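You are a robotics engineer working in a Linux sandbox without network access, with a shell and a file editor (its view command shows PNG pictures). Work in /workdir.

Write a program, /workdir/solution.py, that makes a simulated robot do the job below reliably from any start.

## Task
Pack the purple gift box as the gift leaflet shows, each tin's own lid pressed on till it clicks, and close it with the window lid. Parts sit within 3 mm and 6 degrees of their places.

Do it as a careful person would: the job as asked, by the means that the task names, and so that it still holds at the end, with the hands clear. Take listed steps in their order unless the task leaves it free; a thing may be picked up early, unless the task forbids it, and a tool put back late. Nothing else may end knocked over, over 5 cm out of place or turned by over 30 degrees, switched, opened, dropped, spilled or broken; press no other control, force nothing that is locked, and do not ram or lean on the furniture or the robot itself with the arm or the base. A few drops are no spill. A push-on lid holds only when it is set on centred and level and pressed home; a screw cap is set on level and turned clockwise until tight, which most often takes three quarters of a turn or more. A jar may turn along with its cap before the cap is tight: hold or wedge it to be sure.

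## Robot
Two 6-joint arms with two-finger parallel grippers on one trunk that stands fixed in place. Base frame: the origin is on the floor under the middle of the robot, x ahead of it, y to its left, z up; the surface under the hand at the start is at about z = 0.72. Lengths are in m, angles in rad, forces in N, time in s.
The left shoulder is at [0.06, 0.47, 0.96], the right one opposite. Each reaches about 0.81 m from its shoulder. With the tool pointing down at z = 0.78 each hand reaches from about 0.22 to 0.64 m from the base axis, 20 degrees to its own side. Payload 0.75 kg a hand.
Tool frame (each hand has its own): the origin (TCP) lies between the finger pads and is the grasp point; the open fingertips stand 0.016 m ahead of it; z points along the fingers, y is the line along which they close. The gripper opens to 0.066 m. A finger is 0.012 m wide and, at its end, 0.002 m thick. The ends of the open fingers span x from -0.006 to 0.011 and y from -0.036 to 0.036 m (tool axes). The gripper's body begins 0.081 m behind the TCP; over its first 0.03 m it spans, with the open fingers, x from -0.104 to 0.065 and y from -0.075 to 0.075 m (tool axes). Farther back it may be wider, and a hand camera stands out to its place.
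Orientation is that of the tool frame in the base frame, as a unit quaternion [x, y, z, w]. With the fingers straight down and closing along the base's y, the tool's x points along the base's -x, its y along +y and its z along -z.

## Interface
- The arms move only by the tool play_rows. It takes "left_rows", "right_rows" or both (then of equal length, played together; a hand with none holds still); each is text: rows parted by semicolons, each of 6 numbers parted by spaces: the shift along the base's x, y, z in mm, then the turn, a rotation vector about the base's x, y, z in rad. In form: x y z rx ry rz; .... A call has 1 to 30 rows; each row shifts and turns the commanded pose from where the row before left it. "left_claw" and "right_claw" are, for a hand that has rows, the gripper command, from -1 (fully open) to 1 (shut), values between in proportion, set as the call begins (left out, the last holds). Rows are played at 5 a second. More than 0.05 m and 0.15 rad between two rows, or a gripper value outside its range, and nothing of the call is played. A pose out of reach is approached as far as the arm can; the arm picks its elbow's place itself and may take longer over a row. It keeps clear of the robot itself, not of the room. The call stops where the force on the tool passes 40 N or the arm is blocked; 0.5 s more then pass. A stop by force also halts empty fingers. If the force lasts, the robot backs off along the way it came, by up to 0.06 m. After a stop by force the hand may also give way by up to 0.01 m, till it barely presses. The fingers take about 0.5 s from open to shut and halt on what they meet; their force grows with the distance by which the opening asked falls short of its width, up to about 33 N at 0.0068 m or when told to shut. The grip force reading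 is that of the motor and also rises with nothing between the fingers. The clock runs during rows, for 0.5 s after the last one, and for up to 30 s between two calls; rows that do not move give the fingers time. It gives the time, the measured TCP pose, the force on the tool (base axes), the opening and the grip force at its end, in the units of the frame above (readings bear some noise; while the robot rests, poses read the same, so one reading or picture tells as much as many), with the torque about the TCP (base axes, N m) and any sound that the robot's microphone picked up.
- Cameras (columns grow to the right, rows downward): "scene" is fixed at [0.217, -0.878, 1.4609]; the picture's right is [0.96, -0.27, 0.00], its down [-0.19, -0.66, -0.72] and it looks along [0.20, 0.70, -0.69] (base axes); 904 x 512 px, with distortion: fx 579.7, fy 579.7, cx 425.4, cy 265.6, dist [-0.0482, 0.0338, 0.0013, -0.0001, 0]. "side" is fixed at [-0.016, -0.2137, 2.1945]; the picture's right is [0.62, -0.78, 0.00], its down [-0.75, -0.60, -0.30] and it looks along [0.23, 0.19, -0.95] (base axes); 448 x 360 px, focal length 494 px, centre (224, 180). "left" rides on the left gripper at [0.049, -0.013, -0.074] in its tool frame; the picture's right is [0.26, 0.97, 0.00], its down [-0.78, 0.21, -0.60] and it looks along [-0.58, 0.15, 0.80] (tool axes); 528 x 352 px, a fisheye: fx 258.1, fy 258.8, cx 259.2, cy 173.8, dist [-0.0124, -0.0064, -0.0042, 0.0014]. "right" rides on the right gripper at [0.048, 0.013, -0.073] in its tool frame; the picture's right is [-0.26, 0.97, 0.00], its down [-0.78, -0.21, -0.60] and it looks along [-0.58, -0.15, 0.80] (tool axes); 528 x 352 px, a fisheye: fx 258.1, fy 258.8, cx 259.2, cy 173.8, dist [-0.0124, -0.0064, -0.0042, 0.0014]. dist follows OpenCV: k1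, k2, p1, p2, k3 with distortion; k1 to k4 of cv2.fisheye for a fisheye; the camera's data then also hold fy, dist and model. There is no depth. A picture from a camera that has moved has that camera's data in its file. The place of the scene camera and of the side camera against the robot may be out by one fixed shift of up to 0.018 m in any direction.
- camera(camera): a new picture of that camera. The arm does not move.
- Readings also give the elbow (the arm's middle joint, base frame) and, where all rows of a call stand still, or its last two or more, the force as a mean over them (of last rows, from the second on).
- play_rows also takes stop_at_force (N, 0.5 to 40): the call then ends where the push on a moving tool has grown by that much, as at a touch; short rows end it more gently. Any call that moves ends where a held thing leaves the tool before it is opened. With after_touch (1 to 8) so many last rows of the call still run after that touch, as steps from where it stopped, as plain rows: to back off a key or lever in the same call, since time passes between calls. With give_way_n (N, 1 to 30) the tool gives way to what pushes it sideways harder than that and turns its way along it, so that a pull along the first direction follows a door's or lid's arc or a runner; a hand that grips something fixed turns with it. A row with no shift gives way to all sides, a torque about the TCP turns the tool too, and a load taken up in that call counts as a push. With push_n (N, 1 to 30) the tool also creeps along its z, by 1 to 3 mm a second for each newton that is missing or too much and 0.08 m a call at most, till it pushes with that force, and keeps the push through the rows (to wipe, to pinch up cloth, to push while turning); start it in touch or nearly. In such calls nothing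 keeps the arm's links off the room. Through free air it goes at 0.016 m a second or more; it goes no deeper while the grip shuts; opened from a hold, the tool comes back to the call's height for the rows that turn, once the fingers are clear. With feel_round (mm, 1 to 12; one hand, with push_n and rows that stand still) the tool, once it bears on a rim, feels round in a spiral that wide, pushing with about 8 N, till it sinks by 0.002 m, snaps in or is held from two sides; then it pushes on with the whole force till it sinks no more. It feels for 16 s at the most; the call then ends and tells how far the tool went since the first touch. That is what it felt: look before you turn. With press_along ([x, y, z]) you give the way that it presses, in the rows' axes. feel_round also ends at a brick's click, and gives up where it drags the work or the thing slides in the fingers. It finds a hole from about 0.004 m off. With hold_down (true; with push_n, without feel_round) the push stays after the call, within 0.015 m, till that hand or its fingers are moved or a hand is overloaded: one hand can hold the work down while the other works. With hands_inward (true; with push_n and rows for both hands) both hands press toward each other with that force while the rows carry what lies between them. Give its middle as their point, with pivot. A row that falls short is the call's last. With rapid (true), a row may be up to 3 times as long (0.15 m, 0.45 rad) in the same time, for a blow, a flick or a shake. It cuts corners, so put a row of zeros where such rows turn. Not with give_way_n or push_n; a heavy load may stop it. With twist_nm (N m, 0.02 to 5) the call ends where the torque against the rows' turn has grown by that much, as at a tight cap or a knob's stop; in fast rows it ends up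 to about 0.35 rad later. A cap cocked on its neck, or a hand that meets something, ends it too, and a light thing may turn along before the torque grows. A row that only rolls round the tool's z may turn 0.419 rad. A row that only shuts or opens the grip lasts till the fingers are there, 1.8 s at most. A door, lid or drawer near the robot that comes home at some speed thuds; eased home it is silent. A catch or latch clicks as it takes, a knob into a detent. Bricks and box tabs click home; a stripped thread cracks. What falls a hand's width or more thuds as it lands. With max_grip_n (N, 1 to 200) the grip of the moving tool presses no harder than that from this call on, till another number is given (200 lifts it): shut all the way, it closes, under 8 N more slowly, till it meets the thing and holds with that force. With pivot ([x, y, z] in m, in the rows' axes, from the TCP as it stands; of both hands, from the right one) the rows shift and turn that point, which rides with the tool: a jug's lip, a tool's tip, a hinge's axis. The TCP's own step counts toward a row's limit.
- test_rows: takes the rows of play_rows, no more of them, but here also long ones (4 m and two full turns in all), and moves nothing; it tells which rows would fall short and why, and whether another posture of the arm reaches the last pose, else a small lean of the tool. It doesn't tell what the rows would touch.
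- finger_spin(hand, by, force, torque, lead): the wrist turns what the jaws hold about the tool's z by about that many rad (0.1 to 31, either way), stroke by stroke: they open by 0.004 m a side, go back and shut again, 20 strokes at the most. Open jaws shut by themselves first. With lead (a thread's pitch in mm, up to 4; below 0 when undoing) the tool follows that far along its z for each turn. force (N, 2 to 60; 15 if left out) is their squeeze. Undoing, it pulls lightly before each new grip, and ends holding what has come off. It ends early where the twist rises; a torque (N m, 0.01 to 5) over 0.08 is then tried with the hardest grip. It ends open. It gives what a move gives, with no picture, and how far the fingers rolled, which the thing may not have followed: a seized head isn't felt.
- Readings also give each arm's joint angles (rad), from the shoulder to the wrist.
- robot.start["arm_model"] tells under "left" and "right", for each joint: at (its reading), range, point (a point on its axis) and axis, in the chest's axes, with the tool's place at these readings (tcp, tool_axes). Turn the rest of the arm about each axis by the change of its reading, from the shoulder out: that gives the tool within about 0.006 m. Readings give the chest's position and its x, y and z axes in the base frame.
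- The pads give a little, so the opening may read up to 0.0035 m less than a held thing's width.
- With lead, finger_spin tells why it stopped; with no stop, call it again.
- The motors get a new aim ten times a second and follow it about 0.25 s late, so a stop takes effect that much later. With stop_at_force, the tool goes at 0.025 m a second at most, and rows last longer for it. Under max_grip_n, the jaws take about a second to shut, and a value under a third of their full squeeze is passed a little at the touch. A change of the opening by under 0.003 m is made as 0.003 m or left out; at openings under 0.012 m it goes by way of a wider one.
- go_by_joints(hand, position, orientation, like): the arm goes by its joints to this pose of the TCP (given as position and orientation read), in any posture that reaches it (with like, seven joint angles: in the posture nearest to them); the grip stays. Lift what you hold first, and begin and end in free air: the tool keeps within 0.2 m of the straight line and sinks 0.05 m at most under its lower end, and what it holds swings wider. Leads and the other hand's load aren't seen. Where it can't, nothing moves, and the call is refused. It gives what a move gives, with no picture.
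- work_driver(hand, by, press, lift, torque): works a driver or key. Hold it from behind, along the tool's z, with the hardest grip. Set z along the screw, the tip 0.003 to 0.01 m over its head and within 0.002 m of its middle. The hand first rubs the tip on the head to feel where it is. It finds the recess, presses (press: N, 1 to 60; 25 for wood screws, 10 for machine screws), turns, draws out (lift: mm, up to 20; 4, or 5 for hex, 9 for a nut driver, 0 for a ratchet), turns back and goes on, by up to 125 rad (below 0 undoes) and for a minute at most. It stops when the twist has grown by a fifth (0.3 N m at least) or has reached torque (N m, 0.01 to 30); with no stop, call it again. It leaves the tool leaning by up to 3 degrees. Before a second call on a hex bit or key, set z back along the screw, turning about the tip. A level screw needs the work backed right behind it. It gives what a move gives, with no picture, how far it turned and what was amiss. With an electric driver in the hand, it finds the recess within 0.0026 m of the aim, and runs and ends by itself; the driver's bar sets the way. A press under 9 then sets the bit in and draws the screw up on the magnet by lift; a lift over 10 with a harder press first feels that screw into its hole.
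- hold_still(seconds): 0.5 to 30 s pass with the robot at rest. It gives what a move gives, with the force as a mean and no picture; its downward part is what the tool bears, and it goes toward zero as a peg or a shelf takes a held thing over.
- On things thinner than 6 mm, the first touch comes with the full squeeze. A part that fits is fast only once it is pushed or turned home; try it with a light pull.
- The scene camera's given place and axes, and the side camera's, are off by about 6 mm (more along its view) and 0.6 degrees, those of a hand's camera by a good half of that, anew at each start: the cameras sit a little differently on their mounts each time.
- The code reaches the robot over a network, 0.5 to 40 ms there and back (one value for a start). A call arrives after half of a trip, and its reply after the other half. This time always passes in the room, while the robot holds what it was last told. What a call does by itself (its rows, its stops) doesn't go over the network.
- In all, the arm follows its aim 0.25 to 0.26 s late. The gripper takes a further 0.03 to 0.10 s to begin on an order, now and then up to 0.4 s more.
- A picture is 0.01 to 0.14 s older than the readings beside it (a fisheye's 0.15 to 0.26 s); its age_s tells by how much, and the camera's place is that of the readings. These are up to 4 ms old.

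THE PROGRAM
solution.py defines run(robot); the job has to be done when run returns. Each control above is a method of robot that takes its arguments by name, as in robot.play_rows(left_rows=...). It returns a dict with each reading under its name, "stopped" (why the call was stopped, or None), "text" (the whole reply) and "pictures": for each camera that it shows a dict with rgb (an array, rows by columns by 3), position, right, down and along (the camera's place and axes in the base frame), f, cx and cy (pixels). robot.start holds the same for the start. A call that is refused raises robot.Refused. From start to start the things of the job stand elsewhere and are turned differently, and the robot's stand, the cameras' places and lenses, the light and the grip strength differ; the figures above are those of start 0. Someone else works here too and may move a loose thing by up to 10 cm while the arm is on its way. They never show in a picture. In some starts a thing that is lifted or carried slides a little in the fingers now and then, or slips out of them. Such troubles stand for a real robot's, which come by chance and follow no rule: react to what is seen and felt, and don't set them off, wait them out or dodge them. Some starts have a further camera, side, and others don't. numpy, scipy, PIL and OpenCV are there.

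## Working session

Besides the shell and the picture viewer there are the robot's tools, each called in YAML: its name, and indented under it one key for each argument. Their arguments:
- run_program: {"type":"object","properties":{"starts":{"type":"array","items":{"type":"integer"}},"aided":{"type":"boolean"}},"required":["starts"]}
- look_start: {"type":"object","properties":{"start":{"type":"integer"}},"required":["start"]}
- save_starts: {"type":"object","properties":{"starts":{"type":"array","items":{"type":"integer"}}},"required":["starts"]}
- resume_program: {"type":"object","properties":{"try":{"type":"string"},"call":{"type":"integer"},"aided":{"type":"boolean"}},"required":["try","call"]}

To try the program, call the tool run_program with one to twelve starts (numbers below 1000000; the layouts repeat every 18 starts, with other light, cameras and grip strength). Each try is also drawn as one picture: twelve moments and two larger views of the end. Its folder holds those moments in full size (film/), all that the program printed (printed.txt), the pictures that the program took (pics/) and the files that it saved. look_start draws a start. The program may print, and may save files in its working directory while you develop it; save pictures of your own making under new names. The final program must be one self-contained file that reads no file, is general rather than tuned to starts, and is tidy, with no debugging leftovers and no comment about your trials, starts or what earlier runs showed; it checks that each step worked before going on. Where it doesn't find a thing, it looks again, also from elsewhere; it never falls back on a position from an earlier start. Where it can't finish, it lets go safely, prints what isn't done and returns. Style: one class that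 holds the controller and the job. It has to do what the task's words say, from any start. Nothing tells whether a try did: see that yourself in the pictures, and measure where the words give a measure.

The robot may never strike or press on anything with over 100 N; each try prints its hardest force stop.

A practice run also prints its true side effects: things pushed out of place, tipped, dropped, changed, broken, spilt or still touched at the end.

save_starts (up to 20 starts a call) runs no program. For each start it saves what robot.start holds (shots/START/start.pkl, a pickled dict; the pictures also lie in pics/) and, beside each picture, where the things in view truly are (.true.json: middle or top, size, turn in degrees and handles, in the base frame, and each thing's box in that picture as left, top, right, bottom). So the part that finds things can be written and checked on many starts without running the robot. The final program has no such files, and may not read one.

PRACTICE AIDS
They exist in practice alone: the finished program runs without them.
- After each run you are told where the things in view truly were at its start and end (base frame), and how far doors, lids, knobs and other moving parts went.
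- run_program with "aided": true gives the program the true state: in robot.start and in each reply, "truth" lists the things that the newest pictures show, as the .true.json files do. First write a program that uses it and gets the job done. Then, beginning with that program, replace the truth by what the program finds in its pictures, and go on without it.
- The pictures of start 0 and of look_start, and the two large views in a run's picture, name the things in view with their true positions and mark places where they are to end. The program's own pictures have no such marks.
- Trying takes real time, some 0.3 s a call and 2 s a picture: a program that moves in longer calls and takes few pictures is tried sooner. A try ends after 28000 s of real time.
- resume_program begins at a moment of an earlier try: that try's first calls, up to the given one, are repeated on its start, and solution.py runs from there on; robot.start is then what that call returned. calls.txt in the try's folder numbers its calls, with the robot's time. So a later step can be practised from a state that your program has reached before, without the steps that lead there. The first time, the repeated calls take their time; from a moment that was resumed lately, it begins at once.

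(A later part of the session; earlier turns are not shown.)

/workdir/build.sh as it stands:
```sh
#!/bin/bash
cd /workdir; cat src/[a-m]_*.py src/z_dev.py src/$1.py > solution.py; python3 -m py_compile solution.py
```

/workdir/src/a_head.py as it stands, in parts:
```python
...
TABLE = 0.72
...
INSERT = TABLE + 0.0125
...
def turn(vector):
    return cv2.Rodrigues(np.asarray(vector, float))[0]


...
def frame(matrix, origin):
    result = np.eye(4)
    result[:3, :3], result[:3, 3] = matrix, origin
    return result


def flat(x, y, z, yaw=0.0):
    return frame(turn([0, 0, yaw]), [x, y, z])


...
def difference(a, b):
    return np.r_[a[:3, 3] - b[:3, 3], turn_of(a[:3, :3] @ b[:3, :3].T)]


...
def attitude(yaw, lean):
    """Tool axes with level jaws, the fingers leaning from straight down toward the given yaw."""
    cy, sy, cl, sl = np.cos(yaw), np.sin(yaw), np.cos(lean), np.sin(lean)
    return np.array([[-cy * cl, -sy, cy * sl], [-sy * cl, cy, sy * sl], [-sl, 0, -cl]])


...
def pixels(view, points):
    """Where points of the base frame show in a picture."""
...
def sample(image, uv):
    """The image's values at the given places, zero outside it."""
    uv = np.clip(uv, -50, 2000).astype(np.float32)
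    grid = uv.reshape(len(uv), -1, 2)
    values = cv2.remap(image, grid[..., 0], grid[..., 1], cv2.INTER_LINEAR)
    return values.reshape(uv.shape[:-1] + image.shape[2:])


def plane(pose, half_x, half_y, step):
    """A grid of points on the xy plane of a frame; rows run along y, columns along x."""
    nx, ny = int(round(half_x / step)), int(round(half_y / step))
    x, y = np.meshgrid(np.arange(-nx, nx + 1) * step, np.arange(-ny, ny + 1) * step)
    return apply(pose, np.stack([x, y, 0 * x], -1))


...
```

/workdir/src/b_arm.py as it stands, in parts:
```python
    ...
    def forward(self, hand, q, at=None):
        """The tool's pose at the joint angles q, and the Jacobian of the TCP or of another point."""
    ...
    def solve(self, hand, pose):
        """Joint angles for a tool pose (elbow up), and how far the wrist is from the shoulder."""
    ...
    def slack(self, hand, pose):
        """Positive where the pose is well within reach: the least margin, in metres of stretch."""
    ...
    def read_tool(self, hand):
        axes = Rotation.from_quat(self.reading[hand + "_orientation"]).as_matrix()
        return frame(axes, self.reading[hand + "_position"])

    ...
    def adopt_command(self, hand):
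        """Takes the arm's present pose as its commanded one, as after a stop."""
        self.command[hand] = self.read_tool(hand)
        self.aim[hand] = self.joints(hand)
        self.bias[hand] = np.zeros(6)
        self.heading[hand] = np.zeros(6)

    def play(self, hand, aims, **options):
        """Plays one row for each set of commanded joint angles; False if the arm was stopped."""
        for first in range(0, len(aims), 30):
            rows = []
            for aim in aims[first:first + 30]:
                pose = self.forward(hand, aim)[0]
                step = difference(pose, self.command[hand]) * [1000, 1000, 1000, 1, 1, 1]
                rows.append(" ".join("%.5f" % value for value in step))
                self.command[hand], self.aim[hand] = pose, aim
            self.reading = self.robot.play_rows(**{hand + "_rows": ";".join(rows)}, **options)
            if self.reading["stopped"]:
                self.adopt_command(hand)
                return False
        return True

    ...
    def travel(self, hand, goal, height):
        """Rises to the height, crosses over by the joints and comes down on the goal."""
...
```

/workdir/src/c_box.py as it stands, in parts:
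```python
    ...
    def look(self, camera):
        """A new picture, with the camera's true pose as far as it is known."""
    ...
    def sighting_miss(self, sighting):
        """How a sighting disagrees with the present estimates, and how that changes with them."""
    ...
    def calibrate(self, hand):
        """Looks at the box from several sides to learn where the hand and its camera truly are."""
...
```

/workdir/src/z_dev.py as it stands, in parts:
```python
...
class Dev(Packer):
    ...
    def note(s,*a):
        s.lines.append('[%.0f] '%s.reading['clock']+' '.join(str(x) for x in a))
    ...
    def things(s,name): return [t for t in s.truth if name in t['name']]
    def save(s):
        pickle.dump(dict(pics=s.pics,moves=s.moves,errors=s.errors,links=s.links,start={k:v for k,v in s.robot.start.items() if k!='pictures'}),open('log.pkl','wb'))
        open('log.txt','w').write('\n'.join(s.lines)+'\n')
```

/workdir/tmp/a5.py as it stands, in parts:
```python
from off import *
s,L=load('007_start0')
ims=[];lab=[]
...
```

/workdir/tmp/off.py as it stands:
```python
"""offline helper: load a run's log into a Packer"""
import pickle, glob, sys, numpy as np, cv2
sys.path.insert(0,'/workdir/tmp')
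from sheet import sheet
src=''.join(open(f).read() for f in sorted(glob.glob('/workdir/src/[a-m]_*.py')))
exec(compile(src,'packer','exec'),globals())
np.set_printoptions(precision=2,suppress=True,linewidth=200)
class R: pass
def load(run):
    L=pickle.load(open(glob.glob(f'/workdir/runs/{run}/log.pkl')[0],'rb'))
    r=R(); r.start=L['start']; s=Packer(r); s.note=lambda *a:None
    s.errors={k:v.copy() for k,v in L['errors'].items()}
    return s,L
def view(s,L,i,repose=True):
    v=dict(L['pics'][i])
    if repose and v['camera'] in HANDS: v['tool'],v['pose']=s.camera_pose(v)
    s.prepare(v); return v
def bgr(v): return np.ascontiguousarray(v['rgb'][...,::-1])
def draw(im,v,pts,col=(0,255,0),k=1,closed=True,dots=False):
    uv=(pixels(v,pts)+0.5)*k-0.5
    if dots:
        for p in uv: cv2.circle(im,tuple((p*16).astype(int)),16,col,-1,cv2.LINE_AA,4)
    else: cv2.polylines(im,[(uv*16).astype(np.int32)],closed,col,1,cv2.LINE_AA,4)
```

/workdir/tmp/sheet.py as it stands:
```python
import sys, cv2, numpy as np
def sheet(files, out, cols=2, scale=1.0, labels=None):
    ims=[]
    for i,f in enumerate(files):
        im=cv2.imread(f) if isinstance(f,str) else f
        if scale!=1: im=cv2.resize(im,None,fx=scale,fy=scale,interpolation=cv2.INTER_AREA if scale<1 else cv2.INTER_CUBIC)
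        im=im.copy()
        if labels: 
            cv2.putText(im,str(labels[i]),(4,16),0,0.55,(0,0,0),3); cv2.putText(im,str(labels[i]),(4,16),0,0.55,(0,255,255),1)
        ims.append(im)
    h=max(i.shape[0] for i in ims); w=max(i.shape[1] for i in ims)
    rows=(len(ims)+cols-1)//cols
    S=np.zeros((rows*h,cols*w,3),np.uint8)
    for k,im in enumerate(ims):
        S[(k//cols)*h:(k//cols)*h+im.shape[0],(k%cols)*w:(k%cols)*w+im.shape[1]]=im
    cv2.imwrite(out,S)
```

View /workdir/tmp/a.png

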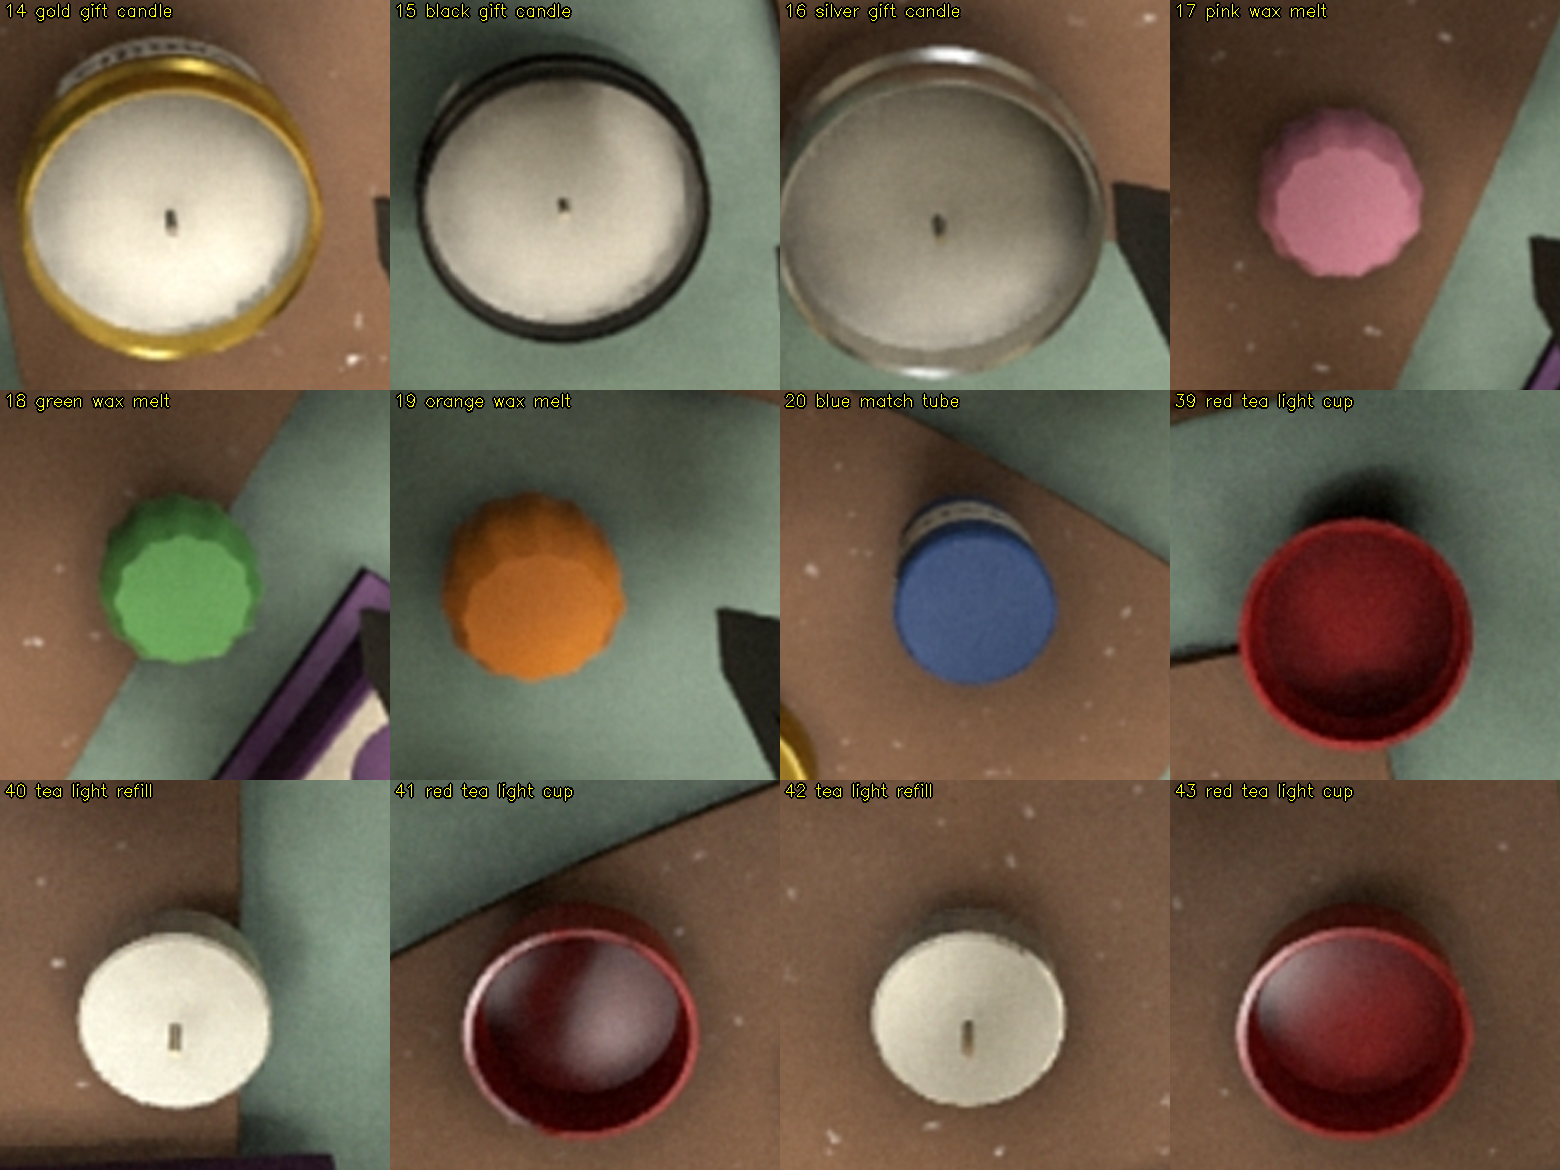

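```bash
cd /workdir/tmp && cat > a6.py <<'EOF'
from off import *
s,L=load('007_start0')
step=0.001
grid=plane(flat(0.47,0,TABLE+0.015,-np.pi/2)@frame(turn([np.pi,0,0]),[0,0,0]),0.6,0.3,step)
acc=np.zeros(grid.shape); best=np.zeros(grid.shape[:2])
for i,p in enumerate(L['pics']):
    if p['tag'] not in('survey','lid') and i not in (0,25): continue
    v=view(s,L,i); uv=pixels(v,grid); d=grid-v['pose'][:3,3]; w=-d[...,2]/np.linalg.norm(d,axis=-1)
    g=v['smooth'].max(-1); m=(cv2.blur((g<55).astype(np.float32),(15,15))<0.3).astype(np.float32); m[:8]=0;m[-8:]=0;m[:,:8]=0;m[:,-8:]=0
    m[150:]*=0
    w=w*sample(m,uv); u=w>best; acc[u]=sample(v['smooth'],uv)[u]; best[u]=w[u]
im=np.ascontiguousarray(acc[...,::-1]).astype(np.uint8)
for x in np.arange(.2,.78,.1):
    for y in np.arange(-.5,.6,.1):
        d=np.linalg.norm(grid[...,:2]-[x,y],axis=-1); r,c=np.unravel_index(d.argmin(),d.shape)
        cv2.drawMarker(im,(c,r),(255,255,0),0,8); cv2.putText(im,'%.1f,%.1f'%(x,y),(c+3,r-3),0,0.35,(255,255,0),1)
cv2.imwrite('a.png',im)
EOF
python3 a6.py
```

```text
(no output)
```

View /workdir/tmp/a.png

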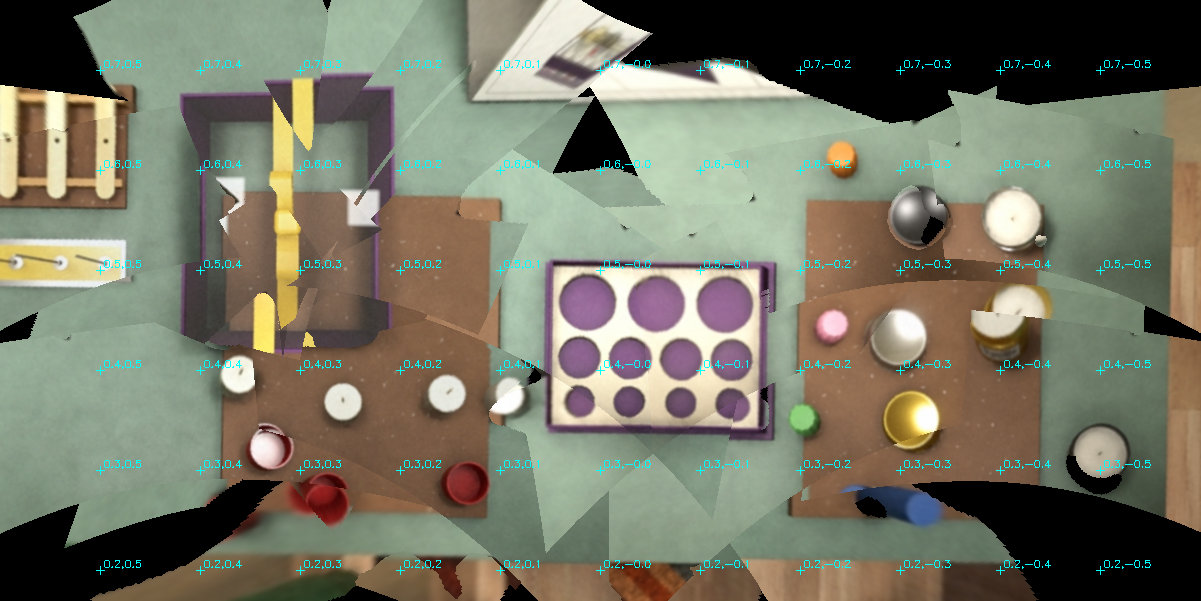

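```bash
cd /workdir && python3 - <<'EOF'
import re
p='src/b_arm.py'; t=open(p).read()
t=t.replace('''    def play(self, hand, aims, **options):''','''    def rebase(self, hand, pose=None):
        """Goes to a pose by the joints, after which the commanded pose is known exactly."""
        pose = self.read_tool(hand) if pose is None else pose
        quaternion = Rotation.from_matrix(pose[:3, :3]).as_quat()
        self.reading = self.robot.go_by_joints(hand=hand, position=pose[:3, 3].tolist(), orientation=quaternion.tolist())
        self.adopt_command(hand)
        self.command[hand], self.aim[hand] = pose, self.solve(hand, pose)[0]

    def play(self, hand, aims, **options):''')
open(p,'w').write(t)
EOF
cat > src/x2.py <<'EOF'
def job(s):
    b=s.things('box')[0]; s.box=flat(*b['centre'][:2],INSERT,np.radians(b['yaw']))
    home=lambda h: frame(attitude(0,0),[0.33,0.47*(1 if h=='left' else -1),0.98])
    s.rebase('left',home('left')); s.rebase('right')
    def low(h,name,x,y,az,d,z,lean):
        G=frame(attitude(az,lean),[x-d*np.cos(az),y-d*np.sin(az),z])
        s.tag=name
        if s.slack(h,G)<0: s.note('skip',name); return
        s.travel(h,G,0.85); s.play(h,[s.aim[h]]); s.look(h)
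    for h in ('right','left'):
        s.tag='calib'; s.calibrate(h); s.note('errors',s.errors[h]*1000,[round(float(np.linalg.norm(s.sighting_miss(x)[0])),1) for x in s.sightings])
        if h=='right':
            low(h,'pink',0.441,-0.225,0.8,0.035,0.765,0.55)
            low(h,'pink',0.441,-0.225,0.0,0.035,0.765,0.55)
            low(h,'green',0.35,-0.199,1.2,0.035,0.775,0.55)
            low(h,'tube',0.271,-0.274,1.0,0.045,0.775,0.5)
            low(h,'goldlid',0.35,-0.31,0.6,0.05,0.765,0.55)
            low(h,'goldlid',0.35,-0.31,0.6,0.0,0.785,0.0)
            low(h,'silverlid',0.433,-0.30,0.9,0.05,0.79,0.55)
            low(h,'silverlid',0.433,-0.30,0.6,0.0,0.785,0.0)
            low(h,'blacklid',0.555,-0.32,0.3,0.05,0.775,0.55)
            low(h,'blacklid',0.555,-0.32,0.3,0.0,0.785,0.0)
            low(h,'gold',0.443,-0.395,0.0,0.06,0.78,0.5)
            low(h,'silver',0.548,-0.405,0.6,0.06,0.795,0.5)
            low(h,'box',0.34,0.0,1.0,0.05,0.77,0.55)
            low(h,'box',0.34,-0.11,0.7,0.05,0.785,0.55)
        else:
            low(h,'cup',0.285,0.135,-1.0,0.045,0.765,0.55)
            low(h,'refill',0.37,0.257,-0.6,0.045,0.775,0.55)
            low(h,'refill',0.378,0.153,-0.8,0.045,0.77,0.55)
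            low(h,'wlid',0.44,0.31,-0.3,0.06,0.79,0.55)
            low(h,'wlid',0.55,0.31,-1.0,0.06,0.83,0.55)
            low(h,'wlid',0.55,0.31,0.7,0.06,0.83,0.55)
            low(h,'wlid',0.55,0.31,0,0.0,0.84,0.0)
            low(h,'wlid',0.55,0.31,0,0.0,0.92,0.0)
        s.travel(h,home(h),0.9)
EOF
./build.sh x2
```

```text
(no output)
```

run_program:
  starts: [0]
  aided: true

```text
start 0: the program crashed; ended at 0 s after 0 calls; force stops 0; side effects: none; picture: runs/008_start0/film.png
truly, at the start (base frame, m): purple gift box middle [0.42, -0.05, 0.73], turned -90.0 degrees; gold gift candle middle [0.443, -0.395, 0.745], turned -90.0 degrees; black gift candle middle [0.319, -0.49, 0.739], turned -24.0 degrees; silver gift candle middle [0.548, -0.405, 0.745], turned 174.0 degrees; red tea light cup middle [0.244, 0.38, 0.734], turned 129.0 degrees; tea light refill middle [0.386, 0.367, 0.74], turned -26.0 degrees; red tea light cup middle [0.272, 0.281, 0.734], turned 0.0 degrees; tea light refill middle [0.359, 0.261, 0.74], turned 125.0 degrees; red tea light cup middle [0.316, 0.335, 0.734], turned -179.0 degrees; tea light refill middle [0.369, 0.161, 0.74], turned 92.0 degrees; red tea light cup middle [0.283, 0.139, 0.734], turned -111.0 degrees; tea light refill middle [0.369, 0.098, 0.737], turned 106.0 degrees; pink wax melt middle [0.441, -0.225, 0.735], turned 0.0 degrees; green wax melt middle [0.35, -0.199, 0.735], turned -180.0 degrees; orange wax melt middle [0.611, -0.232, 0.73], turned 97.0 degrees; blue match tube middle [0.271, -0.274, 0.747], turned -26.0 degrees
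truly, at the end (base frame, m): purple gift box middle [0.42, -0.05, 0.73], turned -90.0 degrees; gold gift candle middle [0.443, -0.395, 0.745], turned -90.0 degrees; black gift candle middle [0.319, -0.49, 0.739], turned -24.0 degrees; silver gift candle middle [0.548, -0.405, 0.745], turned 174.0 degrees; red tea light cup middle [0.244, 0.38, 0.734], turned 129.0 degrees; tea light refill middle [0.386, 0.367, 0.74], turned -26.0 degrees; red tea light cup middle [0.272, 0.281, 0.734], turned 0.0 degrees; tea light refill middle [0.359, 0.261, 0.74], turned 125.0 degrees; red tea light cup middle [0.316, 0.335, 0.734], turned -179.0 degrees; tea light refill middle [0.369, 0.161, 0.74], turned 92.0 degrees; red tea light cup middle [0.283, 0.139, 0.734], turned -111.0 degrees; tea light refill middle [0.369, 0.098, 0.737], turned 106.0 degrees; pink wax melt middle [0.441, -0.225, 0.735], turned 0.0 degrees; green wax melt middle [0.35, -0.199, 0.735], turned -180.0 degrees; orange wax melt middle [0.611, -0.232, 0.73], turned 97.0 degrees; blue match tube middle [0.271, -0.274, 0.747], turned -26.0 degrees
Traceback (most recent call last):
KeyError: 'run'
```

```bash
cd /workdir && cat >> src/z_dev.py <<'EOF'
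def run(robot):
    s=Dev(robot)
    try: job(s)
    finally: s.save()
EOF
./build.sh x2; tail -3 src/z_dev.py
```

```text
    s=Dev(robot)
    try: job(s)
    finally: s.save()
```

run_program:
  starts: [0]
  aided: true

```text
start 0: the program ran to its end; ended at 120 s after 69 calls; force stops 0; side effects: none; picture: runs/009_start0/film.png
truly, at the start (base frame, m): purple gift box middle [0.42, -0.05, 0.73], turned -90.0 degrees; gold gift candle middle [0.443, -0.395, 0.745], turned -90.0 degrees; black gift candle middle [0.319, -0.49, 0.739], turned -24.0 degrees; silver gift candle middle [0.548, -0.405, 0.745], turned 174.0 degrees; red tea light cup middle [0.244, 0.38, 0.734], turned 129.0 degrees; tea light refill middle [0.386, 0.367, 0.74], turned -26.0 degrees; red tea light cup middle [0.272, 0.281, 0.734], turned 0.0 degrees; tea light refill middle [0.359, 0.261, 0.74], turned 125.0 degrees; red tea light cup middle [0.316, 0.335, 0.734], turned -179.0 degrees; tea light refill middle [0.369, 0.161, 0.74], turned 92.0 degrees; red tea light cup middle [0.283, 0.139, 0.734], turned -111.0 degrees; tea light refill middle [0.369, 0.098, 0.737], turned 106.0 degrees; pink wax melt middle [0.441, -0.225, 0.735], turned 0.0 degrees; green wax melt middle [0.35, -0.199, 0.735], turned -180.0 degrees; orange wax melt middle [0.611, -0.232, 0.73], turned 97.0 degrees; blue match tube middle [0.271, -0.274, 0.747], turned -26.0 degrees
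truly, at the end (base frame, m): purple gift box middle [0.42, -0.05, 0.73], turned -90.0 degrees; gold gift candle middle [0.443, -0.395, 0.745], turned -90.0 degrees; black gift candle middle [0.319, -0.49, 0.739], turned -24.0 degrees; silver gift candle middle [0.548, -0.405, 0.745], turned 174.0 degrees; red tea light cup middle [0.244, 0.38, 0.734], turned 129.0 degrees; tea light refill middle [0.386, 0.367, 0.74], turned -26.0 degrees; red tea light cup middle [0.272, 0.281, 0.734], turned 0.0 degrees; tea light refill middle [0.359, 0.261, 0.74], turned 125.0 degrees; red tea light cup middle [0.316, 0.335, 0.734], turned -179.0 degrees; tea light refill middle [0.369, 0.161, 0.74], turned 92.0 degrees; red tea light cup middle [0.283, 0.139, 0.734], turned -111.0 degrees; pink wax melt middle [0.441, -0.225, 0.735], turned 0.0 degrees; green wax melt middle [0.35, -0.199, 0.735], turned -180.0 degrees; orange wax melt middle [0.611, -0.232, 0.73], turned 97.0 degrees; blue match tube middle [0.271, -0.274, 0.747], turned -26.0 degrees; window lid middle [0.54, 0.318, 0.76], turned 1.0 degrees
```

```bash
cd /workdir/tmp && grep -a -v "pic\|calib" ../runs/009_start0/log.txt | cut -c1-250; cat > a7.py <<'EOF'
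from off import *
s,L=load('009_start0')
rows={}
for h,q0,aim,q,ok,rd,o in L['moves']:
    J=s.forward(h,q)[1]; tau=J.T@np.r_[rd[h+'_force'],rd[h+'_ft_torque']]
    rows.setdefault(h,[]).append(np.r_[(aim-q)*1000,tau,np.sign(q-q0),-J[2,1]])
for h in rows:
    a=np.array(rows[h]); print(h)
    for j in range(6):
        A=np.c_[a[:,j],np.ones(len(a))]; c=np.linalg.lstsq(A,a[:,6+j],rcond=None)[0]
        print(j,'kp %.1f off %.2f res %.3f'%(-c[0]*1000,c[1],np.std(A@c-a[:,6+j])),'lead pct',np.percentile(a[:,j],[0,15,50,85,100]))
names=set(t['name'] for p in L['pics'] for t in p['truth']); print(names)
for p in L['pics']:
    for t in p['truth']:
        if 'lid' in t['name'] and t['name'] in names: print(t); names.discard(t['name'])
ids=[i for i,p in enumerate(L['pics']) if p['tag']!='calib']
sheet([bgr(L['pics'][i]) for i in ids[:12]],'a.png',3,1.0,[f"{i} {L['pics'][i]['tag']}" for i in ids])
sheet([bgr(L['pics'][i]) for i in ids[12:]],'b.png',3,1.0,[f"{i} {L['pics'][i]['tag']}" for i in ids[12:]])
EOF
python3 a7.py
```

```text
[40] errors [-0.1 -5.1 -1.7 39.  27.2 21.3 -3.8 -1.7 -8.7 -2.8  0.5  1.9] [2.4, 1.5, 2.6, 1.3, 0.8, 1.4, 0.9, 1.0, 1.8, 1.7]
[40] skip pink
[40] skip pink
[40] skip green
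[40] skip tube
[40] skip goldlid
[44] skip silverlid
[47] skip blacklid
[51] skip gold
[56] skip box
[56] skip box
[96] errors [  4.5   2.6  -7.  -32.3 -34.6 -31.1  -1.7  -0.9  -4.5  -1.8  -2.1  -2.1] [2.3, 1.5, 2.9, 1.4, 1.6, 1.7, 0.8, 1.0, 1.8, 1.7, 1.8, 3.1, 1.7, 1.6, 1.5, 4.3, 2.4, 1.8, 1.6, 2.2]
[96] skip cup
[96] skip refill
[96] skip refill
[96] skip wlid
right
0 kp 19.4 off 0.21 res 0.452 lead pct [-5.4  -3.31 -2.1   2.66  3.16]
1 kp 16.5 off -0.58 res 1.419 lead pct [-48.85 -42.97  -4.33   0.65   1.96]
2 kp 263.0 off -2.25 res 1.484 lead pct [-28.18 -15.51  -2.22   3.25   3.96]
3 kp -21.2 off 0.01 res 0.103 lead pct [-3.59 -2.62  1.25  3.45  6.04]
4 kp -288.6 off -0.29 res 1.452 lead pct [-10.82  -3.03  -0.72   5.22  12.42]
5 kp 5.0 off -0.00 res 0.032 lead pct [-10.01  -5.91  -3.15   3.55   6.67]
left
0 kp -20.8 off -0.01 res 0.535 lead pct [-4.47 -3.73 -0.89  3.87  6.8 ]
1 kp 35.6 off -0.08 res 1.920 lead pct [-50.61 -45.98  -9.9   -4.14  -0.9 ]
2 kp 222.5 off -1.02 res 2.295 lead pct [-27.52 -15.92  -3.59   2.88   8.89]
3 kp -41.5 off -0.04 res 0.179 lead pct [-6.88 -2.24 -0.01  3.35  6.05]
4 kp -227.8 off 0.67 res 2.013 lead pct [-9.04 -6.66 -1.29  4.16 11.35]
5 kp 2.7 off 0.00 res 0.033 lead pct [-7.9  -5.08 -1.19  4.56  8.25]
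{'purple gift box', 'blue match tube', 'silver gift candle', 'pink wax melt', 'black gift candle', 'gold gift candle', 'green wax melt', 'red tea light cup', 'tea light refill', 'orange wax melt'}Traceback (most recent call last):
  File "/workdir/tmp/a7.py", line 18, in <module>
    sheet([bgr(L['pics'][i]) for i in ids[12:]],'b.png',3,1.0,[f"{i} {L['pics'][i]['tag']}" for i in ids[12:]])
    ~~~~~^^^^^^^^^^^^^^^^^^^^^^^^^^^^^^^^^^^^^^^^^^^^^^^^^^^^^^^^^^^^^^^^^^^^^^^^^^^^^^^^^^^^^^^^^^^^^^^^^^^^^^
  File "/workdir/tmp/sheet.py", line 11, in sheet
    h=max(i.shape[0] for i in ims); w=max(i.shape[1] for i in ims)
ValueError: max() iterable argument is empty
```

View /workdir/tmp/a.png

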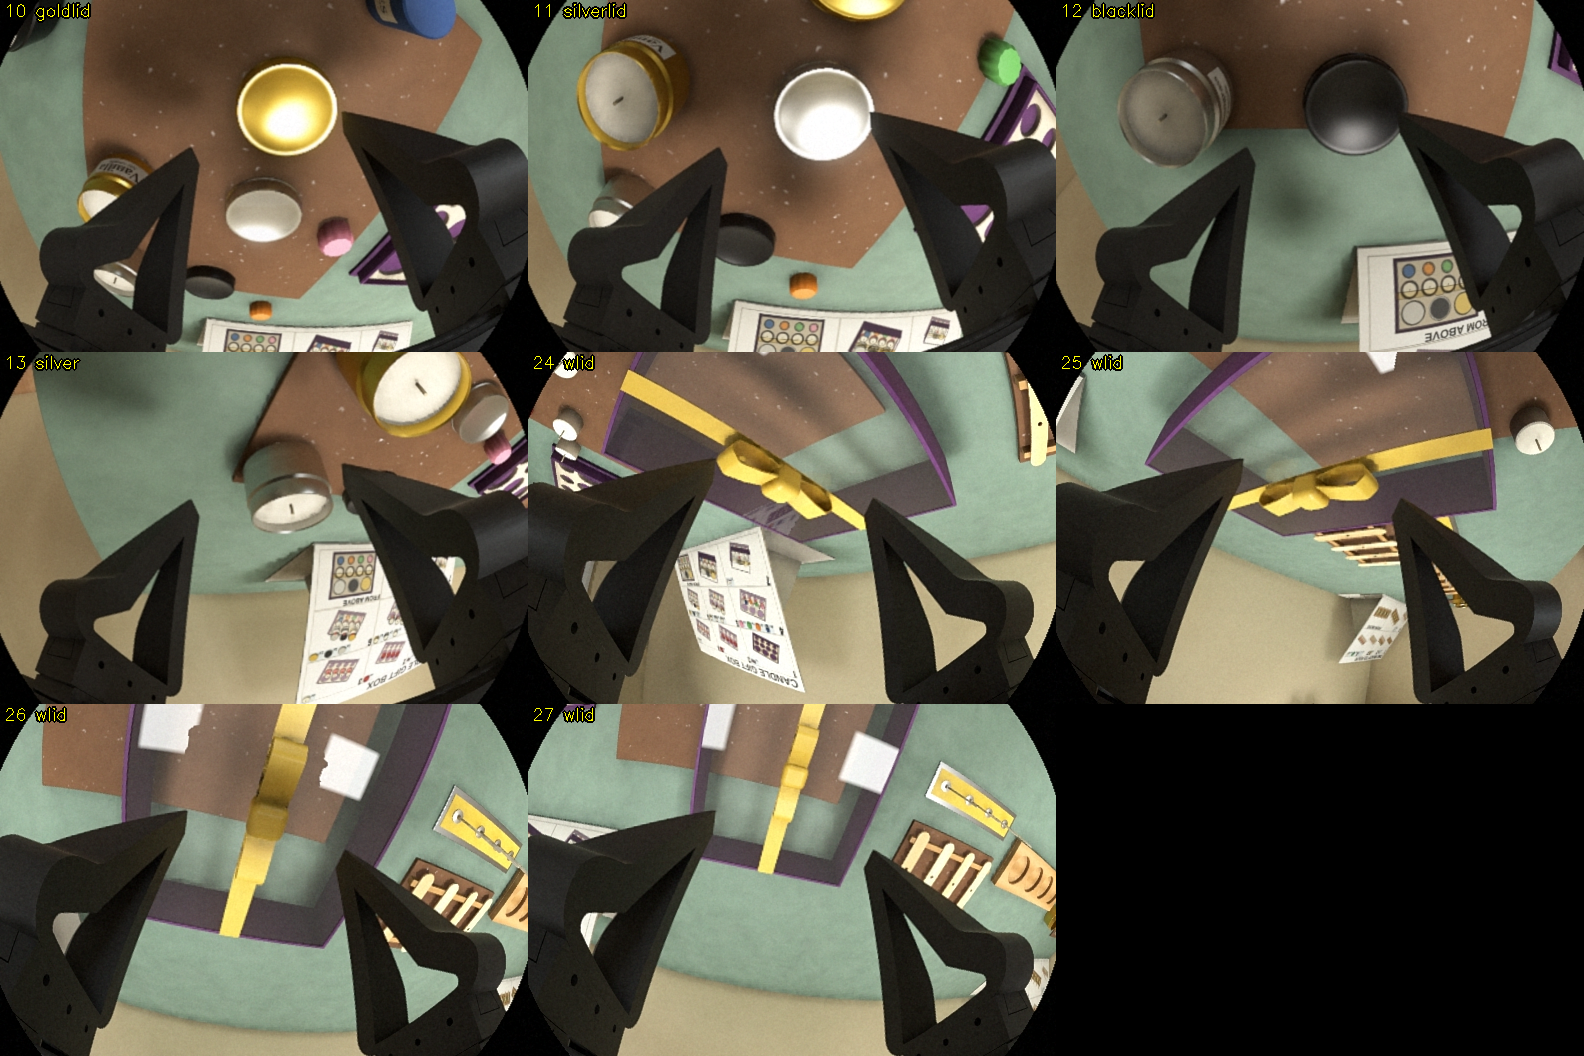

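View /workdir/tmp/b.png

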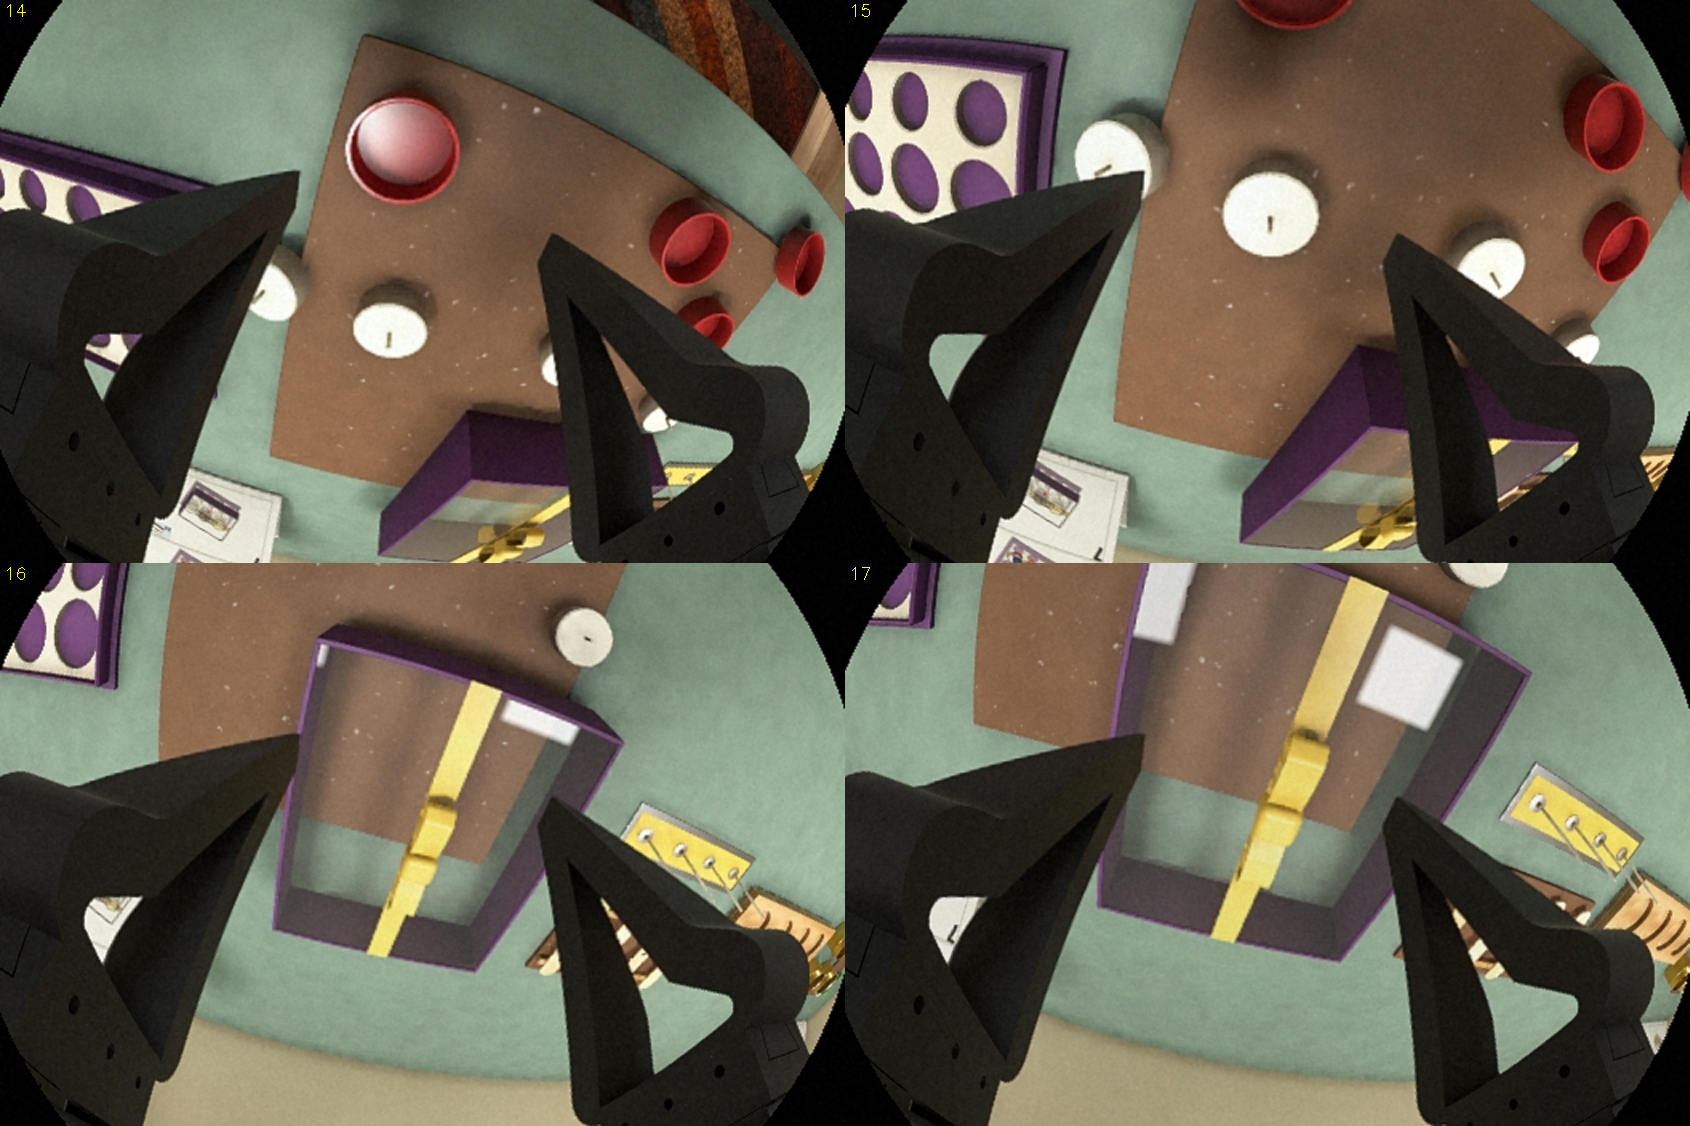

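```bash
cd /workdir/tmp && cat > a8.py <<'EOF'
from off import *
s,L=load('009_start0')
for h,q0,aim,q,ok,rd,o in L['moves']:
    if np.abs(q-q0).max()<0.02: continue
    J=s.forward(h,q)[1]
    print(h[0],'q',q,'dq',''.join('+' if x>0 else '-' for x in q-q0),'lead',((aim-q)*1000).round(0).astype(int),'lev',(-J[2,[1,2,4]]).round(2), rd[h+'_force'])
EOF
python3 a8.py
```

```text
r q [ 0.87  0.54  1.28 -0.    1.23  0.01] dq --+--- lead [ -5 -36   1   3  -5 -10] lev [0.51 0.31 0.02] [7.1, 9.5, 0.6]
r q [0.81 0.91 0.77 0.1  1.51 1.2 ] dq -+-+++ lead [ -3  -3 -20   0   8   7] lev [ 0.56  0.29 -0.01] [-13.2, -12.6, 0.1]
r q [0.7  0.49 1.73 0.54 0.59 1.95] dq --++-+ lead [ -4 -40  -6   2   4   5] lev [0.51 0.31 0.04] [7.3, 7.1, -4.8]
r q [ 0.97  0.78  0.91 -0.14  1.43  1.58] dq ++--+- lead [  3  -2 -23  -1  11  -4] lev [0.55 0.3  0.  ] [-9.9, -15.1, -1.7]
r q [ 0.97  0.49  1.7  -0.3   0.58  0.55] dq +-+--- lead [ -3 -43   3  -2 -11  -6] lev [0.51 0.32 0.07] [6.7, 10.5, -4.3]
r q [ 0.9   1.07  0.56 -0.07  1.68 -0.21] dq -+-++- lead [ -3   2 -28   1  12  -5] lev [ 0.56  0.27 -0.03] [-14.4, -17.4, -0.2]
r q [ 0.87  0.82  0.95 -0.04  1.36 -1.33] dq --++-- lead [ -3 -49  -4   1  -2  -6] lev [0.56 0.3  0.  ] [12.7, 16.3, -1.4]
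r q [ 0.94  0.58  1.28 -0.16  1.1  -2.52] dq +-+--- lead [  3 -43  -6  -2   0  -6] lev [0.54 0.33 0.04] [10.2, 13.2, -1.1]
r q [ 1.16  0.58  1.6  -0.73  0.81 -1.61] dq +-+--+ lead [  3 -43  -1  -3  -4   0] lev [0.51 0.3  0.  ] [5.1, 12.1, -3.6]
r q [ 0.79  0.64  1.38  0.18  0.93 -0.94] dq -+-+++ lead [ -3  -5 -14   4   3   3] lev [0.54 0.31 0.04] [-10.0, -8.1, 0.9]
r q [ 0.5   0.32  2.18 -0.04  0.61 -0.11] dq --+--+ lead [-2  0 -2  3  0 -4] lev [0.34 0.18 0.01] [1.3, 0.8, 5.1]
r q [ 0.43  0.5   1.85 -0.03  0.77 -0.2 ] dq -+-++- lead [-2  1 -3  2 -2 -2] lev [0.41 0.22 0.  ] [1.9, 0.8, 3.9]
r q [ 0.29  0.8   1.29 -0.04  1.04 -0.03] dq -+--++ lead [-1 -4 -1 -3 -1  2] lev [0.52 0.27 0.  ] [2.4, 1.2, 3.1]
r q [-0.06  0.43  2.06  0.86  0.36 -1.49] dq --++-- lead [-3 -4  4  6 -2 -4] lev [0.44 0.26 0.02] [1.6, -0.1, 3.4]
r q [-0.   -0.25  2.12 -0.03  1.26 -0.03] dq +-+-++ lead [  3 -30   4  -4   1   6] lev [0.27 0.29 0.  ] [9.0, -0.1, 0.4]
l q [-0.97  0.86  0.72 -0.    1.48  0.  ] dq -+--++ lead [ -4  -5 -20   0   5  -1] lev [0.58 0.32 0.02] [-13.2, 18.1, -3.0]
l q [-1.03  1.04  0.53  0.18  1.66  1.27] dq -+-+++ lead [ -3 -14  -3   2  -3   2] lev [ 0.57  0.28 -0.02] [-11.8, 20.9, -3.1]
l q [-1.12  0.72  1.32  0.49  0.79  2.2 ] dq --++-+ lead [ -4 -42  -6   0   2   8] lev [0.58 0.34 0.05] [6.8, -14.0, -3.7]
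l q [-0.89  0.97  0.55 -0.07  1.66  1.61] dq ++--+- lead [  3  -1 -28  -3  11  -7] lev [ 0.57  0.29 -0.01] [-15.1, 18.0, -3.3]
l q [-0.9   0.74  1.23 -0.16  0.85  0.5 ] dq --+--- lead [ -3 -49   2  -6  -6   0] lev [0.59 0.34 0.06] [10.2, -13.6, -3.3]
l q [-0.95  1.07  0.55 -0.01  1.75 -0.15] dq -+-++- lead [ -3  -9 -12   2   3  -2] lev [ 0.55  0.25 -0.05] [-14.5, 18.3, -0.3]
l q [-0.98  1.02  0.55  0.03  1.61 -1.27] dq ---+-- lead [ -4 -49 -12   2   0  -8] lev [ 0.58  0.29 -0.01] [1.0, -1.8, -4.9]
l q [-0.92  0.97  0.55 -0.08  1.49 -2.52] dq +-+--- lead [  2 -43 -16  -1   5  -2] lev [0.61 0.33 0.03] [-0.7, 0.2, -3.8]
l q [-0.74  0.84  1.1  -0.54  1.05 -1.77] dq +-+--+ lead [  3 -51   5  -7  -9   8] lev [0.58 0.32 0.02] [14.0, -13.0, -3.2]
l q [-1.05  1.    0.7   0.21  1.3  -0.79] dq -+-+++ lead [ -4  -6 -16   6   4   3] lev [0.61 0.33 0.03] [-0.3, -0.2, 2.7]
l q [-0.06  0.44  1.88 -0.76  0.66  1.59] dq +-+--+ lead [ 5 -3 -1 -2  1  2] lev [ 0.45  0.27 -0.  ] [2.8, -0.4, 3.9]
l q [-0.63  0.57  1.65  0.73  0.96 -1.73] dq -+-++- lead [-1 -8  9  6 -9 -5] lev [ 0.47  0.26 -0.03] [2.8, -1.4, 4.6]
l q [-0.32  0.69  1.28  0.03  1.21 -0.28] dq ++--++ lead [  2 -10  -3   2  -3  -1] lev [ 0.5   0.27 -0.01] [-6.8, 2.3, 2.7]
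l q [-0.32  0.61  1.14  0.04  1.44 -0.29] dq ---++- lead [ -2 -45 -11  -1  -1  -2] lev [ 0.51  0.29 -0.01] [-1.8, 1.4, -6.7]
l q [-0.01 -0.27  2.12  0.03  1.31  0.03] dq +-+--+ lead [  7 -22  -1  -2  -2   7] lev [ 0.26  0.28 -0.  ] [9.3, -1.0, 3.1]
```

```bash
cd /workdir/tmp && cat > a8.py <<'EOF'
from off import *
s,L=load('009_start0')
E=[];rows=[]
for h,q0,aim,q,ok,rd,o in L['moves']:
    qr=np.array(rd[h+'_joint angles'])[[0,1,3,4,5,6]]*s.links[h]['signs']
    T,J=s.forward(h,qr); s.reading=rd
    E.append(np.r_[difference(T,s.read_tool(h))*1000,h=='left'])
    if np.abs(q-q0).max()<0.02: continue
    print(h[0],'dq',''.join('+' if x>0 else '-' for x in q-q0),'lead',((aim-qr)*1000).round(0).astype(int),'lev',(-J[2,[1,2,4]]).round(2),E[-1][:6].round(1))
E=np.array(E)
for k in (0,1): print(E[E[:,6]==k].mean(0),E[E[:,6]==k].std(0))
EOF
python3 a8.py
```

```text
r dq --+--- lead [ -6 -36   0   2  -4  -6] lev [0.51 0.31 0.02] [-0.3  0.4  0.1  1.3 -0.3  4.4]
r dq -+-+++ lead [ -2  -6 -15   0   5   8] lev [ 0.56  0.29 -0.01] [ 0.3 -0.2 -0.4 -1.2  1.9  0.8]
r dq --++-+ lead [ -4 -42  -5   1   5   7] lev [0.51 0.31 0.04] [-0.1  0.4 -0.4 -0.1 -0.9  2.1]
r dq ++--+- lead [  3  -1 -25  -2  15  -4] lev [0.56 0.3  0.  ] [-0.   0.4  0.1  2.7 -0.6  0.7]
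r dq +-+--- lead [ -3 -43   3   0 -11  -6] lev [0.51 0.32 0.07] [ 0.  -0.2  0.2 -1.2 -0.9  1.2]
r dq -+-++- lead [ -3   3 -28  -1  12  -3] lev [ 0.56  0.27 -0.03] [-0.3  0.1  0.3  0.5  1.3  1.6]
r dq --++-- lead [ -3 -49  -5   4   0  -7] lev [0.56 0.3  0.  ] [ 0.5 -0.2 -0.1 -0.5 -3.  -1. ]
r dq +-+--- lead [  3 -44  -4   0  -1  -5] lev [0.54 0.33 0.04] [ 0.4 -0.2 -0.4 -2.6 -0.9  1.5]
r dq +-+--+ lead [  4 -44   1  -3  -5   3] lev [0.51 0.3  0.  ] [ 0.9 -0.   0.5 -1.4 -0.9  0.4]
r dq -+-+++ lead [ -2  -5 -13   5   3   4] lev [0.54 0.31 0.04] [ 0.6 -0.5  0.2 -0.3 -0.9  0.2]
r dq --+--+ lead [-2  0 -1  3 -3 -4] lev [0.34 0.18 0.01] [ 0.1 -0.2 -0.  -1.3  1.8 -0.3]
r dq -+-++- lead [-2  1 -2  3 -4 -2] lev [0.41 0.22 0.  ] [-0.   0.2  0.  -0.8  0.5  1.3]
r dq -+--++ lead [ 0 -3 -2 -3  0  3] lev [0.52 0.27 0.  ] [ 0.1 -0.1  0.3  0.2 -0.8  0.5]
r dq --++-- lead [-3 -4  4  9 -2 -8] lev [0.44 0.26 0.02] [-0.3 -0.1 -0.2  0.   1.5 -0.3]
r dq +-+-++ lead [  3 -29   4  -2   3   4] lev [0.27 0.29 0.  ] [ 0.3 -0.5  0.2 -1.5 -2.2 -1.4]
l dq -+--++ lead [ -5  -3 -22   0   5  -2] lev [0.58 0.32 0.02] [ 0.1  0.2  0.7 -0.8 -0.8 -0.7]
l dq -+-+++ lead [ -4 -15  -3   1  -5   1] lev [ 0.57  0.28 -0.02] [ 0.3  1.  -0.7  3.9  1.3  0.1]
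l dq --++-+ lead [ -3 -43  -6  -1   3   7] lev [0.58 0.34 0.05] [-0.4 -0.5 -0.1  0.3 -0.9 -3. ]
l dq ++--+- lead [  4   0 -29  -4  12  -9] lev [ 0.57  0.29 -0.01] [-0.3 -0.1  0.   1.  -1.  -2. ]
l dq --+--- lead [ -4 -48   4  -6  -6  -1] lev [0.59 0.34 0.06] [ 0.8  0.2  0.6 -0.3 -1.8 -0.4]
l dq -+-++- lead [ -3 -10 -12   1  -1  -3] lev [ 0.54  0.25 -0.05] [-0.5  0.6 -0.2  4.   2.  -1.3]
l dq ---+-- lead [ -4 -50 -11   3  -1  -9] lev [ 0.58  0.29 -0.01] [-0.   0.2 -0.2  0.5  1.2 -0.3]
l dq +-+--- lead [  2 -44 -17  -2   4  -2] lev [0.61 0.33 0.03] [-0.2  0.2 -0.8  2.5  0.3 -0.3]
l dq +-+--+ lead [  4 -50   3  -6  -7   6] lev [0.58 0.32 0.02] [-0.3  0.  -0.1 -0.4 -0.4 -0.5]
l dq -+-+++ lead [ -4  -7 -14   7   3   1] lev [0.61 0.33 0.03] [ 0.2  0.  -0.1  0.6  0.7 -1.8]
l dq +-+--+ lead [ 5 -2 -1 -3  1  1] lev [ 0.46  0.27 -0.  ] [ 0.3  0.1  0.4  0.7 -1.7 -0.9]
l dq -+-++- lead [ 0 -9  9  8 -8 -8] lev [ 0.47  0.26 -0.03] [-0.2 -0.6 -0.2 -1.3  1.6 -2. ]
l dq ++--++ lead [ 2 -9 -4  1 -3 -1] lev [ 0.5   0.27 -0.01] [ 0.2 -0.   0.5  0.7 -1.8 -0.3]
l dq ---++- lead [ -4 -46 -10   0  -4  -4] lev [ 0.51  0.29 -0.01] [ 0.   0.5  0.1  0.3  2.  -0.3]
l dq +-+--+ lead [  6 -24   0  -1  -5   5] lev [ 0.26  0.28 -0.01] [-0.2  0.  -0.3 -0.4  3.8 -1.8]
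[ 0.12 -0.05  0.04 -0.36 -0.2   0.68  0.  ] [0.31 0.26 0.24 1.14 1.28 1.25 0.  ]
[ 0.    0.1   0.03  0.6   0.25 -1.    1.  ] [0.31 0.39 0.42 1.43 1.65 0.83 0.  ]
```

```bash
cd /workdir/tmp && cat > a9.py <<'EOF'
from off import *
s,L=load('009_start0')
def crop(i,u,v,r=60,k=4):
    im=bgr(L['pics'][i]); im=cv2.copyMakeBorder(im,100,100,100,100,0)[v+100-r:v+100+r,u+100-r:u+100+r]
    im=(255*(im/255.)**0.7).astype(np.uint8)
    return cv2.resize(im,(390,390),interpolation=cv2.INTER_CUBIC)
sheet([crop(13,289,137),crop(11,104,92,65),crop(12,119,110,65),crop(10,264,208,45),crop(10,287,108),crop(11,297,112),crop(12,300,104),crop(10,335,238,30),crop(24,246,130,70),crop(25,262,135,70),crop(26,272,90,90),crop(10,210,282,35)],'a.png',4)
EOF
python3 a9.py
```

```text
(no output)
```

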